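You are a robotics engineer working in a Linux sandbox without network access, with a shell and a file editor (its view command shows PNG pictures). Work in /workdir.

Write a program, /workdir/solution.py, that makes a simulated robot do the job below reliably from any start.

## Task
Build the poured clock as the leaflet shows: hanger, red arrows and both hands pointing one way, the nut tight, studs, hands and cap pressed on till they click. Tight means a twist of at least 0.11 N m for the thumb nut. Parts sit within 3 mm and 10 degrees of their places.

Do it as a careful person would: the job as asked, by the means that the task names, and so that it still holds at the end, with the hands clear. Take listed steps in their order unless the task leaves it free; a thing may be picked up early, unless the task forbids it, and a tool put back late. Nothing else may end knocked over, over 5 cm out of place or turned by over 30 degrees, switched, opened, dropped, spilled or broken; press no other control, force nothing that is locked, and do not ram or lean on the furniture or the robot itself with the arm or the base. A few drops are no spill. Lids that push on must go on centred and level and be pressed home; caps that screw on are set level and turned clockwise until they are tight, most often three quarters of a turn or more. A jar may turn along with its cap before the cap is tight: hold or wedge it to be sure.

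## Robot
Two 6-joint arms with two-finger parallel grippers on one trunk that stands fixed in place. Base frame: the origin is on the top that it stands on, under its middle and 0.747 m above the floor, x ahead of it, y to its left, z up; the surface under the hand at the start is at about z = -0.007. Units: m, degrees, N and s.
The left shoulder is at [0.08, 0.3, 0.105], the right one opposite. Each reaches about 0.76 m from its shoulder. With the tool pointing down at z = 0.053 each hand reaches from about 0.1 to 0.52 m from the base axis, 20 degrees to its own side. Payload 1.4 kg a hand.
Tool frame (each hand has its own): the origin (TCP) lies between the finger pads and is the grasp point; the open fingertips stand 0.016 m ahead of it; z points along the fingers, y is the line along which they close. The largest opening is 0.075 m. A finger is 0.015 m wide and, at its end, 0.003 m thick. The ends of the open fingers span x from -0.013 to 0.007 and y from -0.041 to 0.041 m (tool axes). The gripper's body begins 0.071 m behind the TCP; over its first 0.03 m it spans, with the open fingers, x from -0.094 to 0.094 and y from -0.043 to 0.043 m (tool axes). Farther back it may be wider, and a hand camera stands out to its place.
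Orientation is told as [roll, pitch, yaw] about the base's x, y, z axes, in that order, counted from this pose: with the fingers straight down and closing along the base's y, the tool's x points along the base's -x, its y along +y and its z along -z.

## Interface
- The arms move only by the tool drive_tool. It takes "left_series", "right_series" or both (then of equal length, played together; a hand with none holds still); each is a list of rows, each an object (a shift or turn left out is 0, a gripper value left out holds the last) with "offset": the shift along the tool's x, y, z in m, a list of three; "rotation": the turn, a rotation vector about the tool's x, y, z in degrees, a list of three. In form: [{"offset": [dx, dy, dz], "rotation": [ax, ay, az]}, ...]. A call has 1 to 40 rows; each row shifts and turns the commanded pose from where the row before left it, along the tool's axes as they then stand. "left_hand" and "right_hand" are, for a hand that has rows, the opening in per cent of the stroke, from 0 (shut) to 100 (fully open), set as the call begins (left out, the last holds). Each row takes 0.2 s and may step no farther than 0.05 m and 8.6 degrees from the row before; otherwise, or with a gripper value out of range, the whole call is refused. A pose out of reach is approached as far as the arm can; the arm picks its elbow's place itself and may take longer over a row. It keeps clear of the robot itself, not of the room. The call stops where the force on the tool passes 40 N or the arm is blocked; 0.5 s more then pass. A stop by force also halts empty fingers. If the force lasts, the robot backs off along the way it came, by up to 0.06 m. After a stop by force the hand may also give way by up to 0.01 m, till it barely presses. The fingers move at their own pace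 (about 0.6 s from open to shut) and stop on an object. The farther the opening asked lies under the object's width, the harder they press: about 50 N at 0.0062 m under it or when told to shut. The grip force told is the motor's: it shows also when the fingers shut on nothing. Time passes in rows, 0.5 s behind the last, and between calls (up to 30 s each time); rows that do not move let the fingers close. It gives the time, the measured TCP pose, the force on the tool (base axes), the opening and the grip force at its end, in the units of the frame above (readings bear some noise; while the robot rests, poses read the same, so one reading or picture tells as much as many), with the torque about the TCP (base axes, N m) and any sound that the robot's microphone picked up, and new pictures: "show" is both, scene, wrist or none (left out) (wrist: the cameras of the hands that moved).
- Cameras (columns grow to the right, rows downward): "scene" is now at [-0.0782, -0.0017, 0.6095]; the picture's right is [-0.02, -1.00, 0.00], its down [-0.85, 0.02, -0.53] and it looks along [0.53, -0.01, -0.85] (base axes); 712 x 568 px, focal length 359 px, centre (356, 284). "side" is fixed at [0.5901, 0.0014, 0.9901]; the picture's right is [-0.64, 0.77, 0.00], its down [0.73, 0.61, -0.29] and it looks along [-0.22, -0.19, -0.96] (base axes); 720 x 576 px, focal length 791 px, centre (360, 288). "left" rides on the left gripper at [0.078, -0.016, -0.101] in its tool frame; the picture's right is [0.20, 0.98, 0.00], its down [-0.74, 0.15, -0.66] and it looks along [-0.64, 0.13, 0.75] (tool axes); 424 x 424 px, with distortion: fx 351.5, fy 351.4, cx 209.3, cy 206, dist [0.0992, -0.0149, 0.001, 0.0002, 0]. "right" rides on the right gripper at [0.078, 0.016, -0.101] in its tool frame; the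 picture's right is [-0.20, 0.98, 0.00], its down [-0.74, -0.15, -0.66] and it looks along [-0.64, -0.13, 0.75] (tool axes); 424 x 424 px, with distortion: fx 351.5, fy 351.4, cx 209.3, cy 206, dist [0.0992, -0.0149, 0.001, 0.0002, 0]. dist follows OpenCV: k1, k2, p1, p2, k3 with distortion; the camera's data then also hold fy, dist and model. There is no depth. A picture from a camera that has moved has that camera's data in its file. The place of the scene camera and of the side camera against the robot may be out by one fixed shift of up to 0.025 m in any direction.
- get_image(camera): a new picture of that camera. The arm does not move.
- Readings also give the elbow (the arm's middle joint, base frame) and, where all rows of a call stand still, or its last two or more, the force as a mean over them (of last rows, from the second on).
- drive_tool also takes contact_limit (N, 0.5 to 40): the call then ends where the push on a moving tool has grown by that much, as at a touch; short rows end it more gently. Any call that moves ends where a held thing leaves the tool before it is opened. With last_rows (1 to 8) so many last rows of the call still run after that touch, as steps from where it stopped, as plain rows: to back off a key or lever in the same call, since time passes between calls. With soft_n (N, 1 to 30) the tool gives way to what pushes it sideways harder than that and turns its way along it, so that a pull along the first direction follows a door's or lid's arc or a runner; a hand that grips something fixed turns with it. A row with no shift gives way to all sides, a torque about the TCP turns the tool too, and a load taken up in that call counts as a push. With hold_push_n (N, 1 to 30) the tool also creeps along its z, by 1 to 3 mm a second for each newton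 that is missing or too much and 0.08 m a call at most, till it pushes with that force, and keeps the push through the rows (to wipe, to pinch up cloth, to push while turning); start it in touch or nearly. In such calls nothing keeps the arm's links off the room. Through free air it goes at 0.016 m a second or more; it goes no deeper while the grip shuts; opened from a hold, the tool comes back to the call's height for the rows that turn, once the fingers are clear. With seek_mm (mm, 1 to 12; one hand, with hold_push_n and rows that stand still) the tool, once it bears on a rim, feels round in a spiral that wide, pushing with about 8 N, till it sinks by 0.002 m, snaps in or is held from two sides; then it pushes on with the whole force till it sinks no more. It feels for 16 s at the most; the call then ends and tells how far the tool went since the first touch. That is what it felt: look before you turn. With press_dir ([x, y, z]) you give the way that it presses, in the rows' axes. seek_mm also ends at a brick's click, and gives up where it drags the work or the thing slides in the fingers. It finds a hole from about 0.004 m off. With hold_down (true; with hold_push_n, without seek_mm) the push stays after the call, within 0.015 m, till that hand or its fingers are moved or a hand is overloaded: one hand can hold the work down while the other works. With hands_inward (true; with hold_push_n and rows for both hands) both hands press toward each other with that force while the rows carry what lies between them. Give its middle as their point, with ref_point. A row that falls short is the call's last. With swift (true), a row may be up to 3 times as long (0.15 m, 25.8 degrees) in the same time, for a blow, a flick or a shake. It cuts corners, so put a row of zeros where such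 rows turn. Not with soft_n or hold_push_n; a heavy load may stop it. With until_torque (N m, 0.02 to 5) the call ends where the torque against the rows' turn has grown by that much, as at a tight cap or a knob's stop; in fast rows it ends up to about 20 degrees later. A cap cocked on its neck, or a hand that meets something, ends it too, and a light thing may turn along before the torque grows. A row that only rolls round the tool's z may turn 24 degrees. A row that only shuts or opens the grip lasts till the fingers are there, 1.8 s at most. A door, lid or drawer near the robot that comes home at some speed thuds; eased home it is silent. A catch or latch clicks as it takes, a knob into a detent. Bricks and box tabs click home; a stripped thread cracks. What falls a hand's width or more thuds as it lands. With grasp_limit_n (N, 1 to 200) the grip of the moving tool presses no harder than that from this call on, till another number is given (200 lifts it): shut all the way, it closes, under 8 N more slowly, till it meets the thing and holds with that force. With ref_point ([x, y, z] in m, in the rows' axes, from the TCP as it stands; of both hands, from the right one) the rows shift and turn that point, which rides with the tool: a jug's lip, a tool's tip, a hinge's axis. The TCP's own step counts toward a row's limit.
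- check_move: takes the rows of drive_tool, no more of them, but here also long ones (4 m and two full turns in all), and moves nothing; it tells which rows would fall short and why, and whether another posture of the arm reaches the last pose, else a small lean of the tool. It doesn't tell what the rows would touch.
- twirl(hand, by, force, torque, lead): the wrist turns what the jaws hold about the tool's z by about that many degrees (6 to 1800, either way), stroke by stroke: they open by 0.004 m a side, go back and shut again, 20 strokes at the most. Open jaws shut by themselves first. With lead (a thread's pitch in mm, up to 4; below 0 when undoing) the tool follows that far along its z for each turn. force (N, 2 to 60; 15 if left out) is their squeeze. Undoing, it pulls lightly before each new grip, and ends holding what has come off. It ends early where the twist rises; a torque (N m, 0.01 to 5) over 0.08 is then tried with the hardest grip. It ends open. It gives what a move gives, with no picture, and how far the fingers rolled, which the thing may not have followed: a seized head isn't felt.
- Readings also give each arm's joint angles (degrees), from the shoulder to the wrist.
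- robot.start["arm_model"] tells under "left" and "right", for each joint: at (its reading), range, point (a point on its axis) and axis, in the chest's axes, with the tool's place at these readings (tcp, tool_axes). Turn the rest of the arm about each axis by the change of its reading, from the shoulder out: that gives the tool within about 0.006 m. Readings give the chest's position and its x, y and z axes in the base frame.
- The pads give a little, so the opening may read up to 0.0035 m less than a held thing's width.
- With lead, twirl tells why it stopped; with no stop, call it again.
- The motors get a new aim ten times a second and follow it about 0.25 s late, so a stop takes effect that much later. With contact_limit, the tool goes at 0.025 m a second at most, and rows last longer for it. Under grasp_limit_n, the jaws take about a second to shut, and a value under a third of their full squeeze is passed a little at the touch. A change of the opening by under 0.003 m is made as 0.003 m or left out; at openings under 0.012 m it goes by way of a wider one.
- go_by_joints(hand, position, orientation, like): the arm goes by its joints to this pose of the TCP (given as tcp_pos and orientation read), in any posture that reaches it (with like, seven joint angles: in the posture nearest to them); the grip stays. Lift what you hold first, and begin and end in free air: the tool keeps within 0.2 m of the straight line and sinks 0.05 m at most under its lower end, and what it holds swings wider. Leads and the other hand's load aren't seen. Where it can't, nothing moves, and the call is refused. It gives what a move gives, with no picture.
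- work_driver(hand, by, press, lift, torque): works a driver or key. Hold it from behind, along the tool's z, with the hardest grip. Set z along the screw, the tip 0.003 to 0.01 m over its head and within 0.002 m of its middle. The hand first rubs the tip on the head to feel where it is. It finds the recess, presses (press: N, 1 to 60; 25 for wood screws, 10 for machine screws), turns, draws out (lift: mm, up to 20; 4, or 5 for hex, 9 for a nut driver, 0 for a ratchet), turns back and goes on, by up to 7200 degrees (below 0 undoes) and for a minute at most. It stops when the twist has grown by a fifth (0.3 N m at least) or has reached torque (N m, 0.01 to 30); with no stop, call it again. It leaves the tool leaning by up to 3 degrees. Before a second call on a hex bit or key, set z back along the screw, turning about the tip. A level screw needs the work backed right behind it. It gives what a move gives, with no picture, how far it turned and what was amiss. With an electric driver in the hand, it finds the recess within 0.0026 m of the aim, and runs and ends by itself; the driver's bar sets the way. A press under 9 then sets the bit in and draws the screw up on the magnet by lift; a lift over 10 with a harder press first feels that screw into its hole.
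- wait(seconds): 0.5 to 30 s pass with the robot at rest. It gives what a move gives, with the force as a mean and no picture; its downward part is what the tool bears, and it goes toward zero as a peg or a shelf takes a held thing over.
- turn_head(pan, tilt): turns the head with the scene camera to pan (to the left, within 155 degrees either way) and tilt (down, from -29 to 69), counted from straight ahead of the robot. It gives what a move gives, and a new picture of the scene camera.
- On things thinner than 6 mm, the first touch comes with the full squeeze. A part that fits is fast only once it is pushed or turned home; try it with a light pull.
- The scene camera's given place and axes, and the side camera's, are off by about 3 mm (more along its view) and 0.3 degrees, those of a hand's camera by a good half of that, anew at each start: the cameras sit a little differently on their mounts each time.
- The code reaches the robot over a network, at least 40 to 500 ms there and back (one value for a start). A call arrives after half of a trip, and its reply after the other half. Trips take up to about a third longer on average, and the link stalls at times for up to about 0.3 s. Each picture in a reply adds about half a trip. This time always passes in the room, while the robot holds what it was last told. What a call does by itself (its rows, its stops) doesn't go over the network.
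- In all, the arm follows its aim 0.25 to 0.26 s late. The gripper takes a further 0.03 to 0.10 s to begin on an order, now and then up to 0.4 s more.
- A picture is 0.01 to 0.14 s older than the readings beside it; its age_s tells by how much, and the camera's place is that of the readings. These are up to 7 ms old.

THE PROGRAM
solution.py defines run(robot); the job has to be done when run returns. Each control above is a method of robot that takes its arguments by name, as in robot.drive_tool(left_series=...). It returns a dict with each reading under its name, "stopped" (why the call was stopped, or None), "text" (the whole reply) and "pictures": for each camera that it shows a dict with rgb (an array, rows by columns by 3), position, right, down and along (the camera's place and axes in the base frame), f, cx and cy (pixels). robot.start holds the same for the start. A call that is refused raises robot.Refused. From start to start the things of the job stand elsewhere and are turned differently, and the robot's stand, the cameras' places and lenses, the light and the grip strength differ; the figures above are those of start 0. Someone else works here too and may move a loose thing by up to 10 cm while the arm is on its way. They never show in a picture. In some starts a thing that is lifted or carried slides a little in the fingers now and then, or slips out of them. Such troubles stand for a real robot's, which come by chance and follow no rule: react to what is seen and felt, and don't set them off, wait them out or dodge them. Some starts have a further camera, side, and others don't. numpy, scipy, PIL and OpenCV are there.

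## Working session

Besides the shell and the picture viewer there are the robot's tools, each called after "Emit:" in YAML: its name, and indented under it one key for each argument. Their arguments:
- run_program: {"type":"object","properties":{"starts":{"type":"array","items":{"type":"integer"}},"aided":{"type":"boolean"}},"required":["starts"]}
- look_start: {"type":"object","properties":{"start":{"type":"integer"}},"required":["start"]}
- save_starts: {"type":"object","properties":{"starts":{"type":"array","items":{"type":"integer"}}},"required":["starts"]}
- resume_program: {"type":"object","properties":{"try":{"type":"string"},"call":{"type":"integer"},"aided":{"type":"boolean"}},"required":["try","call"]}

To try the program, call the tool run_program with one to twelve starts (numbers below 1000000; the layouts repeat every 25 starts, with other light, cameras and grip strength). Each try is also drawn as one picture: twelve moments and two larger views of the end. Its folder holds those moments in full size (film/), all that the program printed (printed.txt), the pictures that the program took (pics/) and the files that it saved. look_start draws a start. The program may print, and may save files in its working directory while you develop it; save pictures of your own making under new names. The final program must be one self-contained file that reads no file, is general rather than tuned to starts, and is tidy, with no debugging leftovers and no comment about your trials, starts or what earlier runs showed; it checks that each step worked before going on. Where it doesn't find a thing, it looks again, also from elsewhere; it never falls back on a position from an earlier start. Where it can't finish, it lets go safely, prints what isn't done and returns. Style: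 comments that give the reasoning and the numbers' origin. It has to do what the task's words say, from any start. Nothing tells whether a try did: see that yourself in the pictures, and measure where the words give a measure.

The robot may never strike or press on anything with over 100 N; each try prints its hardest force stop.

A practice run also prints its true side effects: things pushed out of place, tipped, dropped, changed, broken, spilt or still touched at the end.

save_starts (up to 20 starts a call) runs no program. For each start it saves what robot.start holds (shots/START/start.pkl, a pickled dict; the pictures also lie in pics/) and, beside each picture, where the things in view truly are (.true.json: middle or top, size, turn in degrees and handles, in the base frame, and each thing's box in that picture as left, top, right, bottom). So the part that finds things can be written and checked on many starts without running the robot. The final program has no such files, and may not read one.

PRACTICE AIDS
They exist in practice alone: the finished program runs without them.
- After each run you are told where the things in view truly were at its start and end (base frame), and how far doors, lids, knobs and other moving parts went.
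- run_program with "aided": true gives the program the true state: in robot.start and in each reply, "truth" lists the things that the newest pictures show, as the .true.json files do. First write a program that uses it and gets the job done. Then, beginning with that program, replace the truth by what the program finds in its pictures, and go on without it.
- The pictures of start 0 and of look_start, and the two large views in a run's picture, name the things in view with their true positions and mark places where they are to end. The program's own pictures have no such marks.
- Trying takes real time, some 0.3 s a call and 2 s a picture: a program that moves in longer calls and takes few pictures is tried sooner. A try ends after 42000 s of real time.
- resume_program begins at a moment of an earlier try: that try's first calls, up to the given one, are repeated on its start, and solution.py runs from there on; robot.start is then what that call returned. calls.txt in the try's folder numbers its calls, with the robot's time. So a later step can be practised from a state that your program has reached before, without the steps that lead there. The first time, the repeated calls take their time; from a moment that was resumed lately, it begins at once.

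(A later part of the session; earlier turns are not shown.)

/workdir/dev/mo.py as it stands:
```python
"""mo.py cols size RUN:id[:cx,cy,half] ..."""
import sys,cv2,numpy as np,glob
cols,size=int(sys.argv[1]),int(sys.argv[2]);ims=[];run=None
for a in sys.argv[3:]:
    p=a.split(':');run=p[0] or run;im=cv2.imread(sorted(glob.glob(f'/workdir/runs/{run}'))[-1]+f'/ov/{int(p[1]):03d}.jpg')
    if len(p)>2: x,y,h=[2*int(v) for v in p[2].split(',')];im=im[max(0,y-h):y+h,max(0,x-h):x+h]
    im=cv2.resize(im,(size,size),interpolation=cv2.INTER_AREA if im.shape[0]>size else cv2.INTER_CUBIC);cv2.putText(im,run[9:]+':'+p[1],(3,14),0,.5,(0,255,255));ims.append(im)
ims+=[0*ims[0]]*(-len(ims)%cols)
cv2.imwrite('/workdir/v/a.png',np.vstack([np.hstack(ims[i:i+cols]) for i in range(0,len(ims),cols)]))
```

Emit:
run_program:
  starts: [107,120,1007,60,39,89,65,41]
  aided: true

```text
start 107: the program ran to its end; ended at 1081 s after 626 calls; force stops 0; side effects: none; picture: runs/074_start107/film.png
truly, at the start (base frame, m): clock holder middle [0.285, 0.092, 0.009], turned 177.0 degrees; clock movement middle [0.093, 0.16, 0.021], turned -157.0 degrees; steel hanger middle [0.328, -0.096, 0.011], turned -87.0 degrees; rubber washer middle [0.189, -0.103, 0.012], turned -177.0 degrees; poured dial middle [0.227, 0.303, 0.03], turned -174.0 degrees; steel washer middle [0.191, -0.153, 0.012], turned -177.0 degrees; thumb nut middle [0.194, -0.203, 0.015], turned -177.0 degrees; hour stud middle [0.126, -0.055, 0.0], turned -33.0 degrees; hour stud middle [0.14, -0.17, 0.0], turned 3.0 degrees; hour stud middle [0.423, -0.05, 0.0], turned -26.0 degrees; hour stud middle [0.197, -0.283, 0.0], turned -30.0 degrees; hour hand middle [0.349, -0.16, 0.014],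 turned 93.0 degrees; minute hand middle [0.337, -0.21, 0.014], turned 93.0 degrees; red cap middle [0.093, -0.097, -0.001], turned -157.0 degrees; leaflet middle [0.561, 0.184, 0.125], turned -92.0 degrees; parts board middle [0.277, -0.158, 0.005], turned -87.0 degrees
truly, at the end (base frame, m): clock holder middle [0.285, 0.092, 0.009], turned 177.0 degrees; clock movement middle [0.285, 0.105, 0.033], turned 177.0 degrees; steel hanger middle [0.284, 0.081, 0.022], turned 176.0 degrees; rubber washer middle [0.285, 0.105, 0.024], turned -156.0 degrees; poured dial middle [0.285, 0.104, 0.028], turned 175.0 degrees; steel washer middle [0.285, 0.105, 0.032], turned -142.0 degrees; thumb nut middle [0.285, 0.105, 0.036], turned -157.0 degrees; hour stud middle [0.29, 0.164, 0.033], turned 43.0 degrees; hour stud middle [0.28, 0.044, 0.033], turned 99.0 degrees; hour stud middle [0.225, 0.109, 0.033], turned -32.0 degrees; hour stud middle [0.345, 0.099, 0.033], turned -64.0 degrees; hour hand middle [0.285, 0.089, 0.047], turned 178.0 degrees; minute hand middle [0.284, 0.075, 0.053], turned 178.0 degrees; red cap middle [0.285, 0.105, 0.063], turned -179.0 degrees; wooden puck middle [0.228, 0.301, 0.01], turned 147.0 degrees; parts board middle [0.277, -0.158, 0.005], turned -87.0 degrees
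The clock is built.

start 120: the program ran to its end; ended at 1145 s after 789 calls; force stops 0; side effects: none; picture: runs/074_start120/film.png
truly, at the start (base frame, m): clock holder middle [0.496, -0.216, 0.015], turned -40.0 degrees; clock movement middle [0.148, -0.194, 0.027], turned 162.0 degrees; steel hanger middle [0.615, -0.357, 0.017], turned -44.0 degrees; rubber washer middle [0.518, -0.457, 0.018], turned -134.0 degrees; poured dial middle [0.3, -0.035, 0.036], turned -72.0 degrees; steel washer middle [0.554, -0.492, 0.017], turned -134.0 degrees; thumb nut middle [0.59, -0.527, 0.02], turned -134.0 degrees; hour stud middle [0.66, -0.251, 0.005], turned -15.0 degrees; hour stud middle [0.361, -0.185, 0.005], turned -158.0 degrees; hour stud middle [0.731, -0.499, 0.005], turned -61.0 degrees; hour stud middle [0.647, -0.299, 0.005], turned 136.0 degrees; hour hand middle [0.674, -0.39, 0.019], turned 136.0 degrees; minute hand middle [0.7, -0.435, 0.019], turned 136.0 degrees; red cap middle [0.293, -0.258, 0.004], turned 109.0 degrees; leaflet middle [0.578, 0.024, 0.131], turned -43.0 degrees
truly, at the end (base frame, m): clock holder middle [0.496, -0.216, 0.015], turned -40.0 degrees; clock movement middle [0.487, -0.225, 0.039], turned -40.0 degrees; steel hanger middle [0.503, -0.207, 0.028], turned -41.0 degrees; rubber washer middle [0.488, -0.225, 0.03], turned -106.0 degrees; poured dial middle [0.488, -0.225, 0.034], turned -45.0 degrees; steel washer middle [0.488, -0.226, 0.037], turned -110.0 degrees; thumb nut middle [0.487, -0.225, 0.042], turned -125.0 degrees; hour stud middle [0.445, -0.183, 0.038], turned -39.0 degrees; hour stud middle [0.445, -0.268, 0.038], turned -172.0 degrees; hour stud middle [0.53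, -0.183, 0.038], turned 5.0 degrees; hour stud middle [0.53, -0.268, 0.038], turned 111.0 degrees; hour hand middle [0.498, -0.213, 0.052], turned -40.0 degrees; minute hand middle [0.507, -0.202, 0.059], turned -40.0 degrees; red cap middle [0.487, -0.225, 0.068], turned -138.0 degrees
The clock is built.

start 1007: the program ran to its end; ended at 1299 s after 924 calls; force stops 0; side effects: none; picture: runs/074_start1007/film.png
truly, at the start (base frame, m): clock holder middle [0.285, 0.092, 0.01], turned 177.0 degrees; clock movement middle [0.093, 0.16, 0.022], turned -157.0 degrees; steel hanger middle [0.328, -0.096, 0.012], turned -87.0 degrees; rubber washer middle [0.189, -0.103, 0.013], turned -177.0 degrees; poured dial middle [0.227, 0.303, 0.031], turned -174.0 degrees; steel washer middle [0.191, -0.153, 0.012], turned -177.0 degrees; thumb nut middle [0.194, -0.203, 0.016], turned -177.0 degrees; hour stud middle [0.126, -0.055, 0.0], turned -33.0 degrees; hour stud middle [0.14, -0.17, 0.0], turned 3.0 degrees; hour stud middle [0.197, -0.283, 0.0], turned -30.0 degrees; hour hand middle [0.349, -0.16, 0.015], turned 93.0 degrees; minute hand middle [0.337, -0.21, 0.015], turned 93.0 degrees; red cap middle [0.093, -0.097, 0.0], turned -157.0 degrees; leaflet middle [0.561, 0.184, 0.126], turned -92.0 degrees; wooden puck middle [0.227, 0.303, 0.011], turned 146.0 degrees; parts board middle [0.277, -0.158, 0.006], turned -87.0 degrees
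truly, at the end (base frame, m): clock holder middle [0.285, 0.092, 0.01], turned 177.0 degrees; clock movement middle [0.285, 0.104, 0.034], turned 177.0 degrees; steel hanger middle [0.284, 0.08, 0.023], turned 177.0 degrees; rubber washer middle [0.285, 0.104, 0.025], turned -159.0 degrees; poured dial middle [0.286, 0.104, 0.029], turned 175.0 degrees; steel washer middle [0.286, 0.104, 0.032], turned -149.0 degrees; thumb nut middle [0.285, 0.104, 0.037], turned -159.0 degrees; hour stud middle [0.292, 0.163, 0.034], turned 41.0 degrees; hour stud middle [0.28, 0.044, 0.034], turned -25.0 degrees; hour stud middle [0.346, 0.098, 0.034], turned -66.0 degrees; hour hand middle [0.285, 0.088, 0.048], turned 178.0 degrees; minute hand middle [0.284, 0.074, 0.054], turned 177.0 degrees; red cap middle [0.285, 0.104, 0.064], turned -180.0 degrees; wooden puck middle [0.228, 0.302, 0.011], turned 147.0 degrees; parts board middle [0.277, -0.158, 0.006], turned -87.0 degrees; leaflet middle [0.561, 0.184, 0.126], turned -92.0 degrees
the stud does not go into its place
the stud does not go into its place
The clock is built.

start 60: the program ran to its end; ended at 990 s after 604 calls; force stops 0; side effects: none; picture: runs/074_start60/film.png
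truly, at the start (base frame, m): clock holder middle [0.389, 0.05, 0.014], turned 110.0 degrees; clock movement middle [0.268, 0.36, 0.026], turned -34.0 degrees; steel hanger middle [0.426, -0.151, 0.016], turned -92.0 degrees; rubber washer middle [0.287, -0.145, 0.017], turned 178.0 degrees; poured dial middle [0.429, 0.308, 0.035], turned -166.0 degrees; steel washer middle [0.285, -0.195, 0.017], turned 178.0 degrees; thumb nut middle [0.283, -0.245, 0.02], turned 178.0 degrees; hour stud middle [0.232, 0.001, 0.005], turned 13.0 degrees; hour stud middle [0.197, -0.217, 0.005], turned 71.0 degrees; hour stud middle [0.171, -0.117, 0.005], turned -118.0 degrees; hour stud middle [0.53, -0.179, 0.005], turned -22.0 degrees; hour hand middle [0.441, -0.217, 0.019], turned 88.0 degrees; minute hand middle [0.425, -0.266, 0.019], turned 88.0 degrees; red cap middle [0.593, -0.173, 0.004], turned 143.0 degrees; parts board middle [0.37, -0.209, 0.01], turned -92.0 degrees; leaflet middle [0.643, 0.11, 0.13], turned -93.0 degrees
truly, at the end (base frame, m): clock holder middle [0.389, 0.05, 0.014], turned 110.0 degrees; clock movement middle [0.402, 0.054, 0.038], turned 111.0 degrees; steel hanger middle [0.379, 0.047, 0.027], turned 109.0 degrees; rubber washer middle [0.402, 0.054, 0.029], turned -175.0 degrees; poured dial middle [0.401, 0.054, 0.033], turned 108.0 degrees; steel washer middle [0.401, 0.054, 0.037], turned -157.0 degrees; thumb nut middle [0.402, 0.054, 0.041], turned -162.0 degrees; hour stud middle [0.383, 0.111, 0.038], turned 43.0 degrees; hour stud middle [0.42, -0.003, 0.038], turned -150.0 degrees; hour stud middle [0.344, 0.036, 0.038], turned -80.0 degrees; hour stud middle [0.6, -0.14, 0.004], turned -61.0 degrees; hour hand middle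 [0.441, -0.217, 0.019], turned 88.0 degrees; minute hand middle [0.425, -0.266, 0.019], turned 88.0 degrees; red cap middle [0.593, -0.173, 0.004], turned 143.0 degrees; wooden puck middle [0.429, 0.31, 0.015], turned 154.0 degrees; parts board middle [0.37, -0.209, 0.01], turned -92.0 degrees
the left arm stopped: stopped in row 3 (left hand): the held thing left the tool; the commanded pose is now the measured one
the hanger has left the fingers
no hand can take the stud
no hand can take the stud
no hand can take the stud
no hand can take the stud
Stopping: the stud could not be put in its place.
Not done: stud, hour hand, minute hand, cap

start 39: the program ran to its end; ended at 1178 s after 737 calls; force stops 0; side effects: none; picture: runs/074_start39/film.png
truly, at the start (base frame, m): clock holder middle [0.369, 0.119, 0.009], turned 23.0 degrees; clock movement middle [0.202, 0.076, 0.021], turned 118.0 degrees; steel hanger middle [0.447, -0.118, 0.011], turned -94.0 degrees; rubber washer middle [0.308, -0.109, 0.012], turned 176.0 degrees; poured dial middle [0.362, 0.321, 0.03], turned -170.0 degrees; steel washer middle [0.305, -0.159, 0.011], turned 176.0 degrees; thumb nut middle [0.302, -0.209, 0.014], turned 176.0 degrees; hour stud middle [0.225, -0.242, -0.001], turned -57.0 degrees; hour stud middle [0.206, -0.056, -0.001], turned -60.0 degrees; hour stud middle [0.556, -0.118, -0.001], turned -143.0 degrees; hour stud middle [0.566, -0.025, -0.001], turned 3.0 degrees; hour hand middle [0.46, -0.184, 0.014], turned 86.0 degrees; minute hand middle [0.443, -0.233, 0.014], turned 86.0 degrees; red cap middle [0.521, 0.055, -0.002], turned 73.0 degrees; wooden puck middle [0.362, 0.321, 0.01], turned 150.0 degrees; parts board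 middle [0.389, -0.175, 0.005], turned -94.0 degrees
truly, at the end (base frame, m): clock holder middle [0.369, 0.119, 0.009], turned 23.0 degrees; clock movement middle [0.374, 0.107, 0.033], turned 23.0 degrees; steel hanger middle [0.363, 0.129, 0.022], turned 25.0 degrees; rubber washer middle [0.373, 0.108, 0.024], turned -162.0 degrees; poured dial middle [0.373, 0.108, 0.028], turned 22.0 degrees; steel washer middle [0.373, 0.108, 0.031], turned -139.0 degrees; thumb nut middle [0.374, 0.107, 0.036], turned -157.0 degrees; hour stud middle [0.318, 0.085, 0.033], turned -5.0 degrees; hour stud middle [0.351, 0.163, 0.033], turned -17.0 degrees; hour stud middle [0.429, 0.13, 0.033], turned -110.0 degrees; hour stud middle [0.396, 0.052, 0.033], turned 15.0 degrees; hour hand middle [0.368, 0.122, 0.046], turned 22.0 degrees; minute hand middle [0.363, 0.136, 0.053], turned 22.0 degrees; red cap middle [0.374, 0.107, 0.062], turned 66.0 degrees; wooden puck middle [0.363, 0.319, 0.01], turned 150.0 degrees; parts board middle [0.389, -0.174, 0.005], turned -94.0 degrees
the fingers did not close on the hour hand
The clock is built.

start 89: the program ran to its end; ended at 817 s after 491 calls; force stops 0; side effects: none; picture: runs/074_start89/film.png
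truly, at the start (base frame, m): clock holder middle [0.269, 0.113, 0.01], turned 23.0 degrees; clock movement middle [0.102, 0.07, 0.022], turned 118.0 degrees; steel hanger middle [0.347, -0.124, 0.012], turned -94.0 degrees; rubber washer middle [0.208, -0.115, 0.013], turned 176.0 degrees; poured dial middle [0.262, 0.315, 0.031], turned -170.0 degrees; steel washer middle [0.205, -0.165, 0.012], turned 176.0 degrees; thumb nut middle [0.202, -0.215, 0.015], turned 176.0 degrees; hour stud middle [0.125, -0.248, 0.0], turned -57.0 degrees; hour stud middle [0.106, -0.061, 0.0], turned -60.0 degrees; hour stud middle [0.456, -0.123, 0.0], turned -143.0 degrees; hour hand middle [0.36, -0.19, 0.015], turned 86.0 degrees; minute hand middle [0.343, -0.239, 0.015], turned 86.0 degrees; parts board middle [0.289, -0.18, 0.006], turned -94.0 degrees; leaflet middle [0.582, 0.08, 0.126], turned -87.0 degrees
truly, at the end (base frame, m): clock holder middle [0.269, 0.113, 0.01], turned 23.0 degrees; clock movement middle [0.274, 0.102, 0.034], turned 23.0 degrees; steel hanger middle [0.263, 0.123, 0.023], turned 27.0 degrees; rubber washer middle [0.274, 0.102, 0.025], turned -148.0 degrees; poured dial middle [0.264, 0.386, 0.019], turned 152.0 degrees; steel washer middle [0.205, -0.165, 0.012], turned 176.0 degrees; thumb nut middle [0.202, -0.215, 0.015], turned 176.0 degrees; hour stud middle [0.125, -0.248, 0.0], turned -57.0 degrees; hour stud middle [0.106, -0.061, 0.0], turned -60.0 degrees; hour stud middle [0.456, -0.123, 0.0], turned -143.0 degrees; hour hand middle [0.36, -0.19, 0.015], turned 86.0 degrees; minute hand middle [0.343, -0.239, 0.015], turned 86.0 degrees; wooden puck middle [0.263, 0.314, 0.011], turned 150.0 degrees; parts board middle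 [0.289, -0.18, 0.006], turned -94.0 degrees
the dial is not seen where it was set down
the dial is nowhere to be seen
the dial is nowhere to be seen
the dial is nowhere to be seen
Stopping: the dial could not be put in its place.
Not done: dial, steel washer, thumb nut, stud, stud, stud, stud, hour hand, minute hand, cap

start 65: the program ran to its end; ended at 885 s after 566 calls; force stops 0; side effects: none; picture: runs/074_start65/film.png
truly, at the start (base frame, m): clock holder middle [0.384, 0.128, 0.009], turned -176.0 degrees; clock movement middle [0.238, 0.183, 0.021], turned 179.0 degrees; steel hanger middle [0.428, -0.045, 0.011], turned -83.0 degrees; rubber washer middle [0.29, -0.062, 0.012], turned -173.0 degrees; poured dial middle [0.384, 0.403, 0.03], turned -109.0 degrees; steel washer middle [0.296, -0.111, 0.011], turned -173.0 degrees; thumb nut middle [0.302, -0.161, 0.014], turned -173.0 degrees; hour stud middle [0.408, -0.268, -0.001], turned -96.0 degrees; hour stud middle [0.285, -0.211, 0.007], turned 128.0 degrees; hour stud middle [0.458, -0.199, -0.001], turned -154.0 degrees; hour stud middle [0.31, -0.246, -0.001], turned -77.0 degrees; hour hand middle [0.454, -0.107, 0.013], turned 97.0 degrees; minute hand middle [0.446, -0.158, 0.013], turned 97.0 degrees; red cap middle [0.158, 0.28, -0.002], turned -79.0 degrees; wooden puck middle [0.384, 0.403, 0.01], turned -149.0 degrees; parts board middle [0.382, -0.111, 0.005], turned -83.0 degrees
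truly, at the end (base frame, m): clock holder middle [0.384, 0.128, 0.009], turned -176.0 degrees; clock movement middle [0.384, 0.14, 0.033], turned -176.0 degrees; steel hanger middle [0.385, 0.116, 0.022], turned -178.0 degrees; rubber washer middle [0.384, 0.14, 0.024], turned -142.0 degrees; poured dial middle [0.384, 0.14, 0.028], turned -178.0 degrees; steel washer middle [0.384, 0.139, 0.031], turned -142.0 degrees; thumb nut middle [0.384, 0.14, 0.036], turned -153.0 degrees; hour stud middle [0.444, 0.142, 0.032], turned -54.0 degrees; hour stud middle [0.387, 0.08, 0.032], turned 160.0 degrees; hour stud middle [0.382, 0.2, 0.032], turned -171.0 degrees; hour stud middle [0.325, 0.138, 0.032], turned -25.0 degrees; hour hand middle [0.385, 0.124, 0.046], turned -177.0 degrees; minute hand middle [0.385, 0.11, 0.053], turned -177.0 degrees; red cap middle [0.384, 0.14, 0.062], turned 116.0 degrees; wooden puck middle [0.384, 0.403, 0.01], turned -149.0 degrees; parts board middle [0.382, -0.111, 0.005], turned -83.0 degrees
The clock is built.

start 41: the program ran to its end; ended at 1037 s after 672 calls; force stops 0; side effects: none; picture: runs/074_start41/film.png
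truly, at the start (base frame, m): clock holder middle [0.287, 0.124, 0.014], turned -84.0 degrees; clock movement middle [0.143, 0.071, 0.026], turned 8.0 degrees; steel hanger middle [0.419, -0.128, 0.016], turned -82.0 degrees; rubber washer middle [0.281, -0.147, 0.017], turned -172.0 degrees; poured dial middle [0.244, 0.339, 0.035], turned -140.0 degrees; steel washer middle [0.288, -0.197, 0.016], turned -172.0 degrees; thumb nut middle [0.295, -0.246, 0.019], turned -172.0 degrees; hour stud middle [0.427, -0.004, 0.004], turned 106.0 degrees; hour stud middle [0.143, -0.016, 0.004], turned -111.0 degrees; hour stud middle [0.065, 0.079, 0.004], turned -64.0 degrees; hour stud middle [0.178, -0.03, 0.004], turned -150.0 degrees; hour hand middle [0.446, -0.19, 0.019], turned 98.0 degrees; minute hand middle [0.438, -0.242, 0.019], turned 98.0 degrees; red cap middle [0.213, -0.013, 0.003], turned 158.0 degrees; parts board middle [0.374, -0.195, 0.01], turned -82.0 degrees; wooden puck middle [0.244, 0.339, 0.015], turned -180.0 degrees
truly, at the end (base frame, m): clock holder middle [0.287, 0.124, 0.014], turned -84.0 degrees; clock movement middle [0.275, 0.123, 0.038], turned -83.0 degrees; steel hanger middle [0.299, 0.125, 0.027], turned -84.0 degrees; rubber washer middle [0.276, 0.123, 0.029], turned -141.0 degrees; poured dial middle [0.275, 0.123, 0.033], turned -84.0 degrees; steel washer middle [0.275, 0.123, 0.036], turned -141.0 degrees; thumb nut middle [0.275, 0.123, 0.041], turned -125.0 degrees; hour stud middle [0.269, 0.182, 0.038], turned -158.0 degrees; hour stud middle [0.335, 0.129, 0.038], turned -64.0 degrees; hour stud middle [0.215, 0.116, 0.038], turned -57.0 degrees; hour stud middle [0.282, 0.063, 0.038], turned -133.0 degrees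; hour hand middle [0.291, 0.125, 0.051], turned -83.0 degrees; minute hand middle [0.305, 0.127, 0.058], turned -82.0 degrees; red cap middle [0.275, 0.123, 0.067], turned -155.0 degrees; wooden puck middle [0.244, 0.336, 0.015], turned -180.0 degrees; parts board middle [0.374, -0.195, 0.01], turned -82.0 degrees
The clock is built.
```

```bash
cd /workdir/runs; grep -E "TRUE stud|TROUBLE|^==|plan" 074_start60/log.txt | tail -42 | cut -c1-170; echo; awk '/== put rubber/,/TROUBLE/' 074_start89/log.txt | cut -c1-190 | head -90
```

```text
== held dial call 256 real 343s cpu 37s
== put dial call 285 real 390s cpu 41s
plan steel washer right lean 20 way 12 tip 0 cost 1.7 pick 0.3 1 stations
== held steel washer call 296 real 402s cpu 42s
== put steel washer call 311 real 447s cpu 43s
plan thumb nut right lean 20 way 11 tip 0 cost 1.7 pick 0.3 1 stations
== held thumb nut call 321 real 458s cpu 45s
== put thumb nut call 342 real 498s cpu 47s
plan stud left lean 8 way 30 tip 0 cost 0.7 pick 0.3 4 stations
   TRUE stud [231.   2.  30.] z [23. 37.] yaw 13.0 tilt 0 | est [220.    0.7  31.7] yaw -0.2 tilt 0.1
== held stud call 474 real 1048s cpu 55s
   TRUE stud [383. 111.  38.] z [31. 45.] yaw 43.0 tilt 0 | est [371.8 111.1  40.5] yaw 28.9 tilt 0.1
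== put stud call 491 real 1083s cpu 57s
plan stud left lean 12 way 28 tip 0 cost 0.8 pick 0.3 3 stations
   TRUE stud [ 170. -118.   29.] z [22. 36.] yaw -118.0 tilt 1 | est [ 159.2 -119.    31.1] yaw 0.1 tilt 0.1
== held stud call 507 real 1093s cpu 58s
   TRUE stud [344.  36.  38.] z [31. 45.] yaw -80.0 tilt 0 | est [333.4  35.2  40.3] yaw 38.3 tilt 0.1
== put stud call 525 real 1134s cpu 59s
plan stud right lean 8 way 1 tip 0 cost 1.1 pick 0.3 2 stations
   TRUE stud [ 198. -217.   31.] z [24. 38.] yaw 71.0 tilt 0 | est [ 187.7 -219.1   33.1] yaw 0.3 tilt 0.2
== held stud call 541 real 1145s cpu 60s
   TRUE stud [420.  -3.  38.] z [31. 45.] yaw -150.0 tilt 0 | est [409.7  -3.5  40.2] yaw 138.4 tilt 0.1
== put stud call 563 real 1195s cpu 62s
   TRUE stud [ 600. -140.    4.] z [-5. 13.] yaw -61.0 tilt 92 | est [ 590.5 -140.3    5.8] yaw -146.0 tilt 90.0
plan stud left lean 40 way 0 tip 0 cost inf pick inf 19 stations
TROUBLE no hand can take the stud
== trouble call 565 real 1201s cpu 65s
   TRUE stud [ 600. -140.    4.] z [-5. 13.] yaw -61.0 tilt 92 | est [ 590.4 -140.     5.7] yaw -149.5 tilt 90.0
   TRUE stud [ 600. -140.    4.] z [-5. 13.] yaw -61.0 tilt 92 | est [ 590.  -141.4    5.7] yaw -146.4 tilt 90.0
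plan stud left lean 40 way 0 tip 0 cost inf pick inf 19 stations
TROUBLE no hand can take the stud
== trouble call 575 real 1221s cpu 69s
   TRUE stud [ 600. -140.    4.] z [-5. 13.] yaw -61.0 tilt 92 | est [ 590.4 -140.     5.7] yaw -149.8 tilt 90.0
   TRUE stud [ 600. -140.    4.] z [-5. 13.] yaw -61.0 tilt 92 | est [ 590.2 -141.2    5.7] yaw -148.6 tilt 90.0
plan stud left lean 40 way 0 tip 0 cost inf pick inf 19 stations
TROUBLE no hand can take the stud
== trouble call 586 real 1242s cpu 74s
   TRUE stud [ 600. -140.    4.] z [-5. 13.] yaw -61.0 tilt 92 | est [ 590.4 -139.7    5.7] yaw -146.0 tilt 90.0
   TRUE stud [ 600. -140.    4.] z [-5. 13.] yaw -61.0 tilt 92 | est [ 590.2 -141.1    5.6] yaw -149.1 tilt 90.0
plan stud left lean 40 way 0 tip 0 cost inf pick inf 19 stations
TROUBLE no hand can take the stud
== trouble call 596 real 1262s cpu 78s

== put rubber washer call 189 real 270s cpu 27s
  c191 l 10r at [266.4 301.  381.5] lag [ 0.6 -2.7 -0.2] F [-1. -1. -3.] op 36.7   
plan dial right lean 90 way 30 tip 5 cost 29.6 pick 2.8 2 stations
  c193 r 23r at [308.8 235.8  55.7] lag [ 0.5  0.1 -2.7] F [-2. -2. -0.] op 31.7 {'right_hand': 42.666666666666664}  
   p66:  dial(182 0.90 0.3 m1.3) dial(182 0.91 0.3 m0.6) hold(25 1.00 0.7 m2.0) puck(16 0.94 0.5 m0.7)
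  c195 r 2r at [308.  242.2  48.5] lag [-0.2  2.  -1.1] F [-2. -1. -0.] op 31.7   
   p67:  dial(169 0.91 0.3 m0.6) hold(25 1.00 0.7 m0.6) puck(17 0.88 0.5 m0.1)
   miss [0.19 0.47 0.48]
  c197 r 4r at [300.3 265.4  37. ] lag [-0.6  2.4 -1.9] F [-2. -2.  0.] op 31.7   
   p68:  dial(160 0.96 0.6 m0.6) puck(18 0.89 0.5 m0.1) hold(16 1.00 0.7 m0.4)
   miss [ 0.02  1.06 -0.38]
  c199 r 4r at [298.7 267.4  53.6] lag [-1.9  2.6  8.9] F [ 1. -1. -1.] op 13.7 {'right_hand': 18.666666666666668}  
  c200 r 4r at [294.6 272.9  79.1] lag [-1.1  0.5  7.1] F [ 0.  1. -1.] op 4.1 {'grasp_limit_n': 200, 'right_hand': 0.0}  
  c201 r 3r at [295.1 272.6  78.7] lag [-0.3 -0.4  3.4] F [ 2.  2. -0.] op 4.1 {'grasp_limit_n': 200, 'right_hand': 0.0}  
  c202 r 5r at [295.2 271.   97.1] lag [ 0.7  1.6 13.1] F [ 0. -1. -3.] op 4.1   
   p69:  hold(261 0.98 1.0 m0.8) boar(197 0.96 0.9 m1.0) dial(129 0.78 0.6 m1.1) dial(135 0.79 0.6 m1.0)
   p70:  dial(95 0.81 0.1 m1.5) puck!(68 0.47 0.8 m1.7) puck!(67 0.45 0.8 m2.2)
   TRUE dial [257. 319.  63.] z [ 13. 113.] yaw -167.0 tilt 28 | est [253.6 318.5  64.3] yaw -169.7 tilt 27.9
== held dial call 204 real 293s cpu 29s
  c205 r 8r at [257.7 258.5  94.3] lag [ 0.3  3.7 13.9] F [ 2.  2. -1.] op 4.1   
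   p71:  boar(429 0.95 0.9 m0.9) hold(196 0.92 0.8 m1.1) dial(107 0.69 0.6 m0.4) dial(109 0.67 0.6 m0.4)
   p72:  dial(96 0.96 0.1 m1.4) puck!(58 0.59 0.8 m0.8) puck!(58 0.62 0.7 m0.5) hold(35 0.77 0.8 m0.8) hold(35 0.74 0.8 m0.4)
  c208 r 2r at [260.7 263.  100.6] lag [-1.9 -0.1 -9. ] F [1. 0. 0.] op 4.1   
   p73:  boar(428 0.96 0.9 m0.4) hold(196 0.93 0.8 m0.7) dial(113 0.75 0.6 m0.4) dial(116 0.66 0.6 m1.3)
   p74:  dial(96 0.97 0.1 m0.7) puck!(64 0.53 0.4 m1.1) puck!(64 0.58 0.5 m0.9) hold(26 0.73 0.7 m0.8)
   miss [-0.69 -0.62 -8.56]
  c211 r 2r at [260.2 262.5  96.9] lag [-1.1  0.5 -6.4] F [-2. -1. -0.] op 4.1   
   p75:  boar(428 0.95 0.9 m0.3) hold(193 0.92 0.8 m0.7) dial(116 0.67 0.6 m0.5) dial(112 0.66 0.6 m1.0)
   p76:  dial(94 0.96 0.1 m0.4) puck!(63 0.56 0.4 m1.2) puck!(63 0.57 0.4 m0.9) hold(28 0.79 0.7 m0.3)
   miss [ 0.   -0.53 -5.55]
  c214 r 2r at [261.  262.3  96. ] lag [-1.5  1.  -5.9] F [ 0. -1. -1.] op 4.1   
   p77:  boar(428 0.94 0.9 m0.2) hold(193 0.91 0.8 m0.5) dial(111 0.72 0.6 m0.7) dial(116 0.72 0.6 m0.7)
   p78:  dial(94 0.95 0.1 m0.2) puck!(62 0.53 0.4 m1.3) puck!(63 0.48 0.4 m1.1) hold(28 0.79 0.7 m0.5)
   miss [-0.11 -0.37 -4.11]
  c217 r 2r at [259.8 262.4  94.9] lag [-0.9  0.9 -6.4] F [-1. -2. -2.] op 4.1   
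   p79:  boar(428 0.95 0.9 m0.2) hold(194 0.92 0.8 m0.3) dial(118 0.65 0.6 m0.2) dial(116 0.72 0.6 m0.1)
   p80:  dial(94 0.96 0.1 m0.2) puck!(62 0.55 0.4 m1.1) puck!(62 0.45 0.5 m1.1) hold(28 0.75 0.6 m0.8)
   miss [ 0.13 -0.31 -3.49]
  c220 r 2r at [260.6 262.4  95.2] lag [-1.2  0.7 -7.4] F [-1. -0. -0.] op 4.1   
   p81:  boar(424 0.95 0.9 m0.2) hold(193 0.92 0.8 m0.4) dial(115 0.70 0.6 m0.4) dial(113 0.70 0.6 m1.1)
   p82:  dial(94 0.96 0.1 m0.1) puck!(63 0.54 0.4 m1.3) puck!(63 0.51 0.4 m0.8) hold!(27 0.67 0.7 m0.6)
   miss [-0.12 -0.42 -3.67]
  c223 r 5r at [260.3 261.4  87.5] lag [-1.6  0.5 -7.2] F [-2. -2.  1.] op 4.1   
   p83:  boar(419 0.94 0.9 m0.2) hold(186 0.91 0.8 m0.5) dial(111 0.67 0.6 m1.3) dial(110 0.72 0.6 m1.5)
   p84:  dial(95 0.96 0.1 m0.1) puck!(59 0.59 0.4 m1.2) puck!(60 0.48 0.3 m0.9) hold(32 0.78 0.7 m0.6) hold(31 0.77 0.7 m0.2)
   off [-1.01 -0.26  0.92]
  c226 r 3r at [260.1 263.   86. ] lag [-1.5 -0.8 -8. ] F [0. 0. 1.] op 4.1   
   p85:  boar(423 0.95 0.9 m0.2) hold(186 0.90 0.8 m0.3) dial(111 0.64 0.6 m0.2) dial(109 0.64 0.6 m1.1)
   p86:  dial(95 0.96 0.1 m0.1) puck!(59 0.51 0.4 m0.9) puck!(60 0.53 0.4 m0.7) hold!(31 0.68 0.7 m0.3) hold(30 0.73 0.7 m0.4)
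   off [-0.41  1.03 -0.55]
  c229 r 5r at [261.3 264.5  78. ] lag [ -1.7  -8.1 -23.3] F [0. 1. 1.] op 4.1   
  c230 r 7r at [262.1 256.6  44.7] lag [ -1.9  -6.1 -14.9] F [-2. -3.  0.] op 14.2 {'right_hand': 18.666666666666668}  
  c231 r 3r at [261.5 256.7  45.2] lag [ -1.9  -4.3 -11.3] F [ 0. -0.  0.] op 32.2 {'right_hand': 42.666666666666664}  
  c232 r 8r at [250.4 226.6  49.1] lag [-1.7 -6.2 -6.1] F [ 1.  1. -1.] op 32.2   
  c235 r 8r at [252.7 229.2 110.3] lag [-1.1 -2.2 -5.6] F [ 0. -0.  0.] op 32.2   
   p87:  dial!(252 0.23 0.2 m2.2) dial!(257 0.22 0.2 m1.9) hold(60 0.87 0.8 m1.1)
  c238 r 21r at [ 264.8 -308.5  388.7] lag [0.4 5.9 7.8] F [-0.  2. -2.] op 32.2   
  c240 l 9r at [183.5 293.2 158.2] lag [ 1.4  0.3 -1.7] F [-1.  0. -0.] op 74.9 {'left_hand': 100.0}  
   p88:  dial!(393 0.27 0.3 m2.7) dial!(390 0.31 0.3 m3.6) hold(65 0.85 0.8 m0.4)
  c243 l 7r at [271.  299.5 379.8] lag [ 0.3 -1.1  1.2] F [-0. -1. -3.] op 74.9   
  c245 r 21r at [214.8 220.8 144.6] lag [ -1.1  -1.2 -13.1] F [-1. -0.  1.] op 74.9 {'right_hand': 100.0}  
   p89:  dial!(391 0.28 0.2 m2.4) dial!(392 0.30 0.2 m2.3) dial!(193 0.46 0.2 m2.2)
TROUBLE the dial is not seen where it was set down
```

```bash
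cd /workdir/dev; ./E mo.py 3 424 074_start89:70 :85 :86 :87 :88 :89; cp ../v/a.png ../v/b.png; grep -B12 -m1 "TROUBLE no hand" ../runs/074_start60/log.txt | cut -c1-160; ls ../runs/074_start60/film; cat ../src/g_motion.py
```

```text
  c559 r 5r at [403.3   2.2  51.1] lag [-50.6  -0.4 -80.1] F [-1. -4. 21.] op 10.4   {'heard': 'snap'}
   press 25 True 64
  c560 r 4r at [408.2  -2.3  58.2] lag [ 2.7 -1.   3.7] F [-2. -1. -3.] op 10.4   
  c561 r 3r at [409.2  -0.8  58.4] lag [-0.5 -2.1 -0.3] F [1. 1. 1.] op 24.8 {'right_hand': 33.333333333333336}  
  c562 r 7r at [410.8  -1.   94.1] lag [ 0.3 -2.1 -0.4] F [-2. -1. -1.] op 24.8   
   p195:  dial(266 0.93 0.8 m1.4) hold(155 0.75 0.6 m1.2) hold(155 0.77 0.6 m0.7) stud(35 0.83 0.8 m1.6)
   TRUE stud [420.  -3.  38.] z [31. 45.] yaw -150.0 tilt 0 | est [409.7  -3.5  40.2] yaw 138.4 tilt 0.1
== put stud call 563 real 1195s cpu 62s
  c564 r 21r at [ 589.4 -153.6   40.4] lag [-0.2 -3.  -3.5] F [-2. -0.  0.] op 75.2 {'right_hand': 100.0}  
   p196:  cap(54 1.00 0.5 m1.8) stud!(51 0.33 0.6 m2.0) stud(44 0.93 0.8 m3.4)=2.68 stud(47 0.87 1.0 m1.7)=2.62 stud(39 0.92 1.0 m3.1)=2.67 stud!(45 0.51 0.7 m2
   TRUE stud [ 600. -140.    4.] z [-5. 13.] yaw -61.0 tilt 92 | est [ 590.5 -140.3    5.8] yaw -146.0 tilt 90.0
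plan stud left lean 40 way 0 tip 0 cost inf pick inf 19 stations
TROUBLE no hand can take the stud
00_0s.png
01_37s.png
02_76s.png
03_120s.png
04_207s.png
05_320s.png
06_360s.png
07_438s.png
08_565s.png
09_710s.png
10_830s.png
11_990s.png
# ------------------------------------------------------------------ moving about

BLOCKED = 100                           # the crowding of a pose that touches something
# The leaflet is seen only from afar, and the shaft could slip between the arm's test points.
EXTRA_ROOM = {"leaflet": 6, "movement": (0, 8, 8)}


class Relief:
    """Height maps of the obstacles, grown by three margins: the least for the fingers, the
    least for the rest of the arm, and a comfortable one."""

    MARGINS = (1.2, 6, 16)
    ORIGIN, CELL, SIZE = np.array([-350, -950]), 2.0, np.array([700, 950])

    def __init__(self, floor):
        self.heights = np.stack([np.full(self.SIZE, floor + margin, np.float32)
                                 for margin in (0.2, 4, 12)])

    def add(self, shape, pose, extra=0.0):
        for planes, corners in shape.solids:
            cells = (apply(pose, corners)[:, :2] - self.ORIGIN) / self.CELL
            planes = np.float32(planes @ inv(pose))
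            slope = np.where(abs(planes[:, 2]) < 1e-5, 1e-5, planes[:, 2])
            for heights, margin in zip(self.heights, np.add(self.MARGINS, extra)):
                pad = margin / self.CELL + 2
                low = np.clip(cells.min(0) - pad, 0, self.SIZE).astype(int)
                high = np.clip(cells.max(0) + pad, 0, self.SIZE).astype(int)
                xs, ys = (np.float32(np.arange(low[k], high[k]) * self.CELL + self.ORIGIN[k])
                          for k in (X, Y))
                level = (float(margin) - planes[:, 3] - xs[:, None, None] * planes[:, 0]
                         - ys[:, None] * planes[:, 1]) / slope
                top, bottom = level[..., slope > 0].min(2), level[..., slope < 0].max(2)
                window = heights[low[0]:high[0], low[1]:high[1]]
                np.maximum(window, top, out=window, where=top > bottom)

    def height(self, points, margin):
        cells = np.clip(np.nan_to_num(points[..., :2] - self.ORIGIN) / self.CELL + 0.5,
                        0, self.SIZE - 1).astype(int)
        return self.heights[margin, cells[..., 0], cells[..., 1]]

    def touches(self, points, margin):
        return (points[..., 2] < self.height(points, margin)).any(-1)

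    def crowding(self, arm, tools, opening, load=None):
        """For tool poses: 0 with room to spare, under 8 with little, or BLOCKED."""
        base = arm.base
        joints = joints_for(arm.side, inv(base) @ tools)
        fingers = finger_points(opening)
        fingers = apply(tools, fingers if load is None else np.r_[fingers, load])
        body = apply(tools, body_points(arm.side, opening))
        rest = np.concatenate([body, apply(base, arm_points(arm.side, joints))], -2)
        # The robot may refuse to fold its gripper nearer than 62 mm to its upper arm's axis.
        near = apply(inv(base @ link_poses(arm.side, np.nan_to_num(joints))[1]),
                     np.concatenate([body, fingers[..., ::12, :]], -2))
        near[..., Z] -= np.clip(near[..., Z], 0, 264)
        near = norm(near, axis=-1).min(-1)
        folded = (near < 62) | (joints[..., 2] + joints[..., 3] > 208 * DEG)
        return np.where(self.touches(fingers, 0) | self.touches(rest, 1) | (near < 42), BLOCKED,
                        self.touches(fingers, 1) + 0.4 * self.touches(fingers, 2)
                        + self.touches(rest, 2) + 5 * folded)


def leaning(yaw, lean):
    """Tool axes with the fingers leaning from straight down toward the direction yaw. With a
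    lean above 0 the camera is on the low side."""
    return turn(Z, yaw) @ turn(Y, -np.asarray(lean)) @ DOWN


def raised(pose, height):
    return shift(z=height) @ pose


class Mover(World):
    """Brings the arms from place to place without touching anything."""

    def __init__(self, robot):
        super().__init__(robot)
        self.walls = Relief(-np.inf)
        self.last = None                # the newest picture of a hand camera

    def robot_shape(self, resting=None):
        """The head's pole, both arms' feet and their plates, and an arm resting over its foot."""
        parts = [(circle(96, corners=12), 60), (box(-110, 30, -30, 30), 700)]
        for arm in self.arms:
            y = arm.axis[Y]
            parts += [(box(20, 100, y - 110, y + 110), 20), (circle(96, *arm.axis, 12), 140)]
            parts += [(circle(120, 45, y, 8), 700), (circle(136, *arm.axis, 16), 200)] * (arm is resting)
        shape = Shape(99)
        for outline, top in parts:
            shape.solid(np.r_[at_height(outline, -20), at_height(outline, top)])
        return shape

    def relief(self, arm=None, without=()):
        relief = Relief(self.table.pose[2, 3])
        for thing, pose in self.placed().items():
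            if thing not in without and thing.rests_on(self.table):
                relief.add(thing.shape, pose, EXTRA_ROOM.get(thing.name, 0))
        if arm:
            relief.add(self.robot_shape(self.arms[arm.side > 0]), np.eye(4))
            np.maximum(relief.heights, self.walls.heights, out=relief.heights)
        return relief

    def note_walls(self, pictures):
        """The green top stands in a corner, with walls behind the leaflet and to its right."""
        points = [apply(thing.pose, thing.shape.corners) for thing in self.placed()]
        for picture in pictures:
            green = cv2.morphologyEx(np.uint8(picture.layers[0][..., TABLE] > 0.6) & picture.clear,
                                     cv2.MORPH_OPEN, np.ones((7, 7)))
            _, labels, stats, _ = cv2.connectedComponentsWithStats(green)
            green = (green > 0) & (stats[labels, cv2.CC_STAT_AREA] > 1500)
            points.append(picture.on_level(np.argwhere(green)[::3, ::-1], self.table.pose[2, 3]))
        points = np.concatenate(points)[:, :2]
        sides = ConvexHull(points[norm(points, axis=1) < 1500]).equations
        xs, ys = (np.arange(Relief.SIZE[k]) * Relief.CELL + Relief.ORIGIN[k] for k in (X, Y))
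        leaflet = self.kit["leaflet"]
        corner = leaflet.pose[:2, :2].sum(1) if leaflet.parent else np.array([1, -0.5])
        room = np.full(Relief.SIZE, np.inf)
        for nx, ny, offset in sides[sides[:, :2] @ corner > -0.5]:
            room = np.minimum(room, -nx * xs[:, None] - ny * ys - offset)
        room[(abs(xs[:, None] - 110) < 220) & (abs(abs(ys) - ARM_Y) < 70)] = 99     # the parked arms
        self.walls.heights = np.float32([np.where(room < margin, 2000, -np.inf) for margin in (12, 15, 35)])

    def route(self, arm, goal, opening):
        """Joint postures to the goal by a low arch that has room, and whether that is clear."""
        relief, load, offers = self.relief(arm), arm.load, []
        for arch, wrist in itertools.product((0, 0.12, 0.25, 0.45, 0.7, 1), (0, 1)):
            share = arch * np.array([0, 1, 1, wrist, wrist, 0])
            knots = [arm.aim, *(end + share * (PARKED - end) for end in (arm.aim, goal)), goal]
            way = np.concatenate([np.linspace(a, b, 80) for a, b in zip(knots, knots[1:])])
            tools = arm.tool_at(way)
            # Rows may be 50 mm and 8.6 degrees long; count the way in a little less than that.
            swing = Rotation.from_matrix(np.swapaxes(tools[:-1, :3, :3], 1, 2) @ tools[1:, :3, :3])
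            rows = np.r_[0, np.cumsum(np.maximum(norm(np.diff(tools[:, :3, 3], axis=0), axis=1) / 36,
                                                 swing.magnitude() / (7 * DEG)) + 1e-9)]
            crowding = relief.crowding(arm, tools[1::2], opening, load) @ np.diff(rows)[::2]
            offers.append((crowding, way, rows))
        offers.sort(key=lambda offer: offer[0] + 0.025 * offer[2][-1])
        allowed = ((crowding, way, rows) for crowding, way, rows in offers if crowding < 1.2 * BLOCKED
                   and arm.allows(way[np.searchsorted(rows, np.linspace(min(0.5, rows[-1]), rows[-1], 30))]))
        crowding, way, rows = (clear := next(allowed, None)) or offers[0]
        log(f"  route crowding {crowding:.1f} rows {rows[-1]:.1f}") if crowding > 0.3 else 0  #dev
        steps = np.linspace(0, rows[-1], int(rows[-1]) + 2)[1:]
        return np.transpose([np.interp(steps, rows, angles) for angles in way.T]), bool(clear)

    @staticmethod
    def is_parked(arm):
        return abs(arm.aim - PARKED).max() < 2 * DEG

    def park(self, arm):
        if not self.is_parked(arm):
            arm.drive(self.route(arm, PARKED, arm.opening)[0])

    def make_way_for(self, arm):
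        """Only one arm is out over the table at a time."""
        self.park(self.arms[arm.side > 0])

    def travel(self, arm, tool, opening=None):
        self.make_way_for(arm)
        goal = arm.joints_at(tool)
        if joint_room(goal) < -DEG:
            raise Trouble(f"a pose is out of the {arm.name} arm's reach")
        for _ in range(2):
            way, clear = self.route(arm, goal, opening or arm.opening)
            if clear:
                arm.trim = np.zeros(6)
                arm.drive([*way, goal, goal], opening)
                return arm.resync()
            self.park(arm)
        raise NoWay(f"there is no clear way for the {arm.name} arm")

    def look(self, arm):
        self.last = self.picture(arm)
        return self.observe(self.last)

    def viewpoint(self, arm, point, distance, slant, roll, across):
        """Cost and pose of the tool that shows the point above the gap between the fingers,
        seen at about that slant from straight above, with the wrist rolled about so far, and
        with the line of sight square to the direction across."""
        sight = (arm.camera.local @ [0, -0.25 * distance, 0.97 * distance, 1])[:3]
        yaws, leans = grid(np.arange(0, 360, 10), np.arange(-25, 56, 8)).T * DEG
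        # At the end of its reach, the hand looks down steeply only when it is rolled over.
        tools = leaning(yaws, leans) @ turn(Z, np.c_[[0, -112, 112]] * DEG)
        tools = shift(*point) @ tools.reshape(-1, 4, 4) @ shift(*-sight)
        joints = arm.joints_at(tools)
        fine = joint_room(joints) > 4 * DEG
        if not fine.any():
            return np.inf, None
        tools, joints = tools[fine], joints[fine]
        # The arm may not be calibrated yet, so it must also be clear 20 mm lower down.
        relief = self.relief(arm)
        crowding = relief.crowding(arm, raised(tools, -20), STROKE, arm.load)
        sights = ((tools @ arm.camera.local)[:, :3, 3] - point) / distance
        if distance < 260:              # a small thing must be seen down to its foot
            rays = point + sights[:, None] * np.c_[12:120:3] - [0, 0, 6]
            crowding += 5 * (rays[..., Z] < relief.height(rays, 0)).any(1)
        cost = (np.where(crowding >= BLOCKED, np.inf, 0.3 * crowding) + 0.5 * abs(joints[:, 4])
                + 2 * abs(np.arccos(sights[:, Z].clip(-1, 1)) - slant * DEG)
                + 0.5 * abs(joints[:, 5] - roll * DEG) + 6 * (sights @ across) ** 2
                + np.interp(joints[:, 2] / DEG, (22, 32), (0.5, 0))
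                + np.interp(joint_room(joints) / DEG, (4, 9), (0.5, 0)))
        return cost.min(), tools[cost.argmin()]

    def view(self, point, distance, slant=35, roll=0.0, arms=None, across=(0, 0, 0)):
        """Looks at a point with the hand camera that gets there best. Gives what it saw."""
        self.last = None
        for farther in (0, 30, 70, 150, 260) if distance < 350 else (0, -50, -100, -160):
            offers = [(*self.viewpoint(arm, point, distance + farther, slant, roll, across), arm)
                      for arm in arms or self.arms]
            # An arm that is out already is sooner there; one that holds a part sees less.
            cost, tool, arm = min(offers, key=lambda offer: offer[0] + 2 * bool(offer[2].held)
                                  + 0.4 * self.is_parked(offer[2]))
            if cost < np.inf:
                with contextlib.suppress(NoWay):
                    self.travel(arm, tool, None if arm.held else STROKE)
                    return self.look(arm)
        return set()
```

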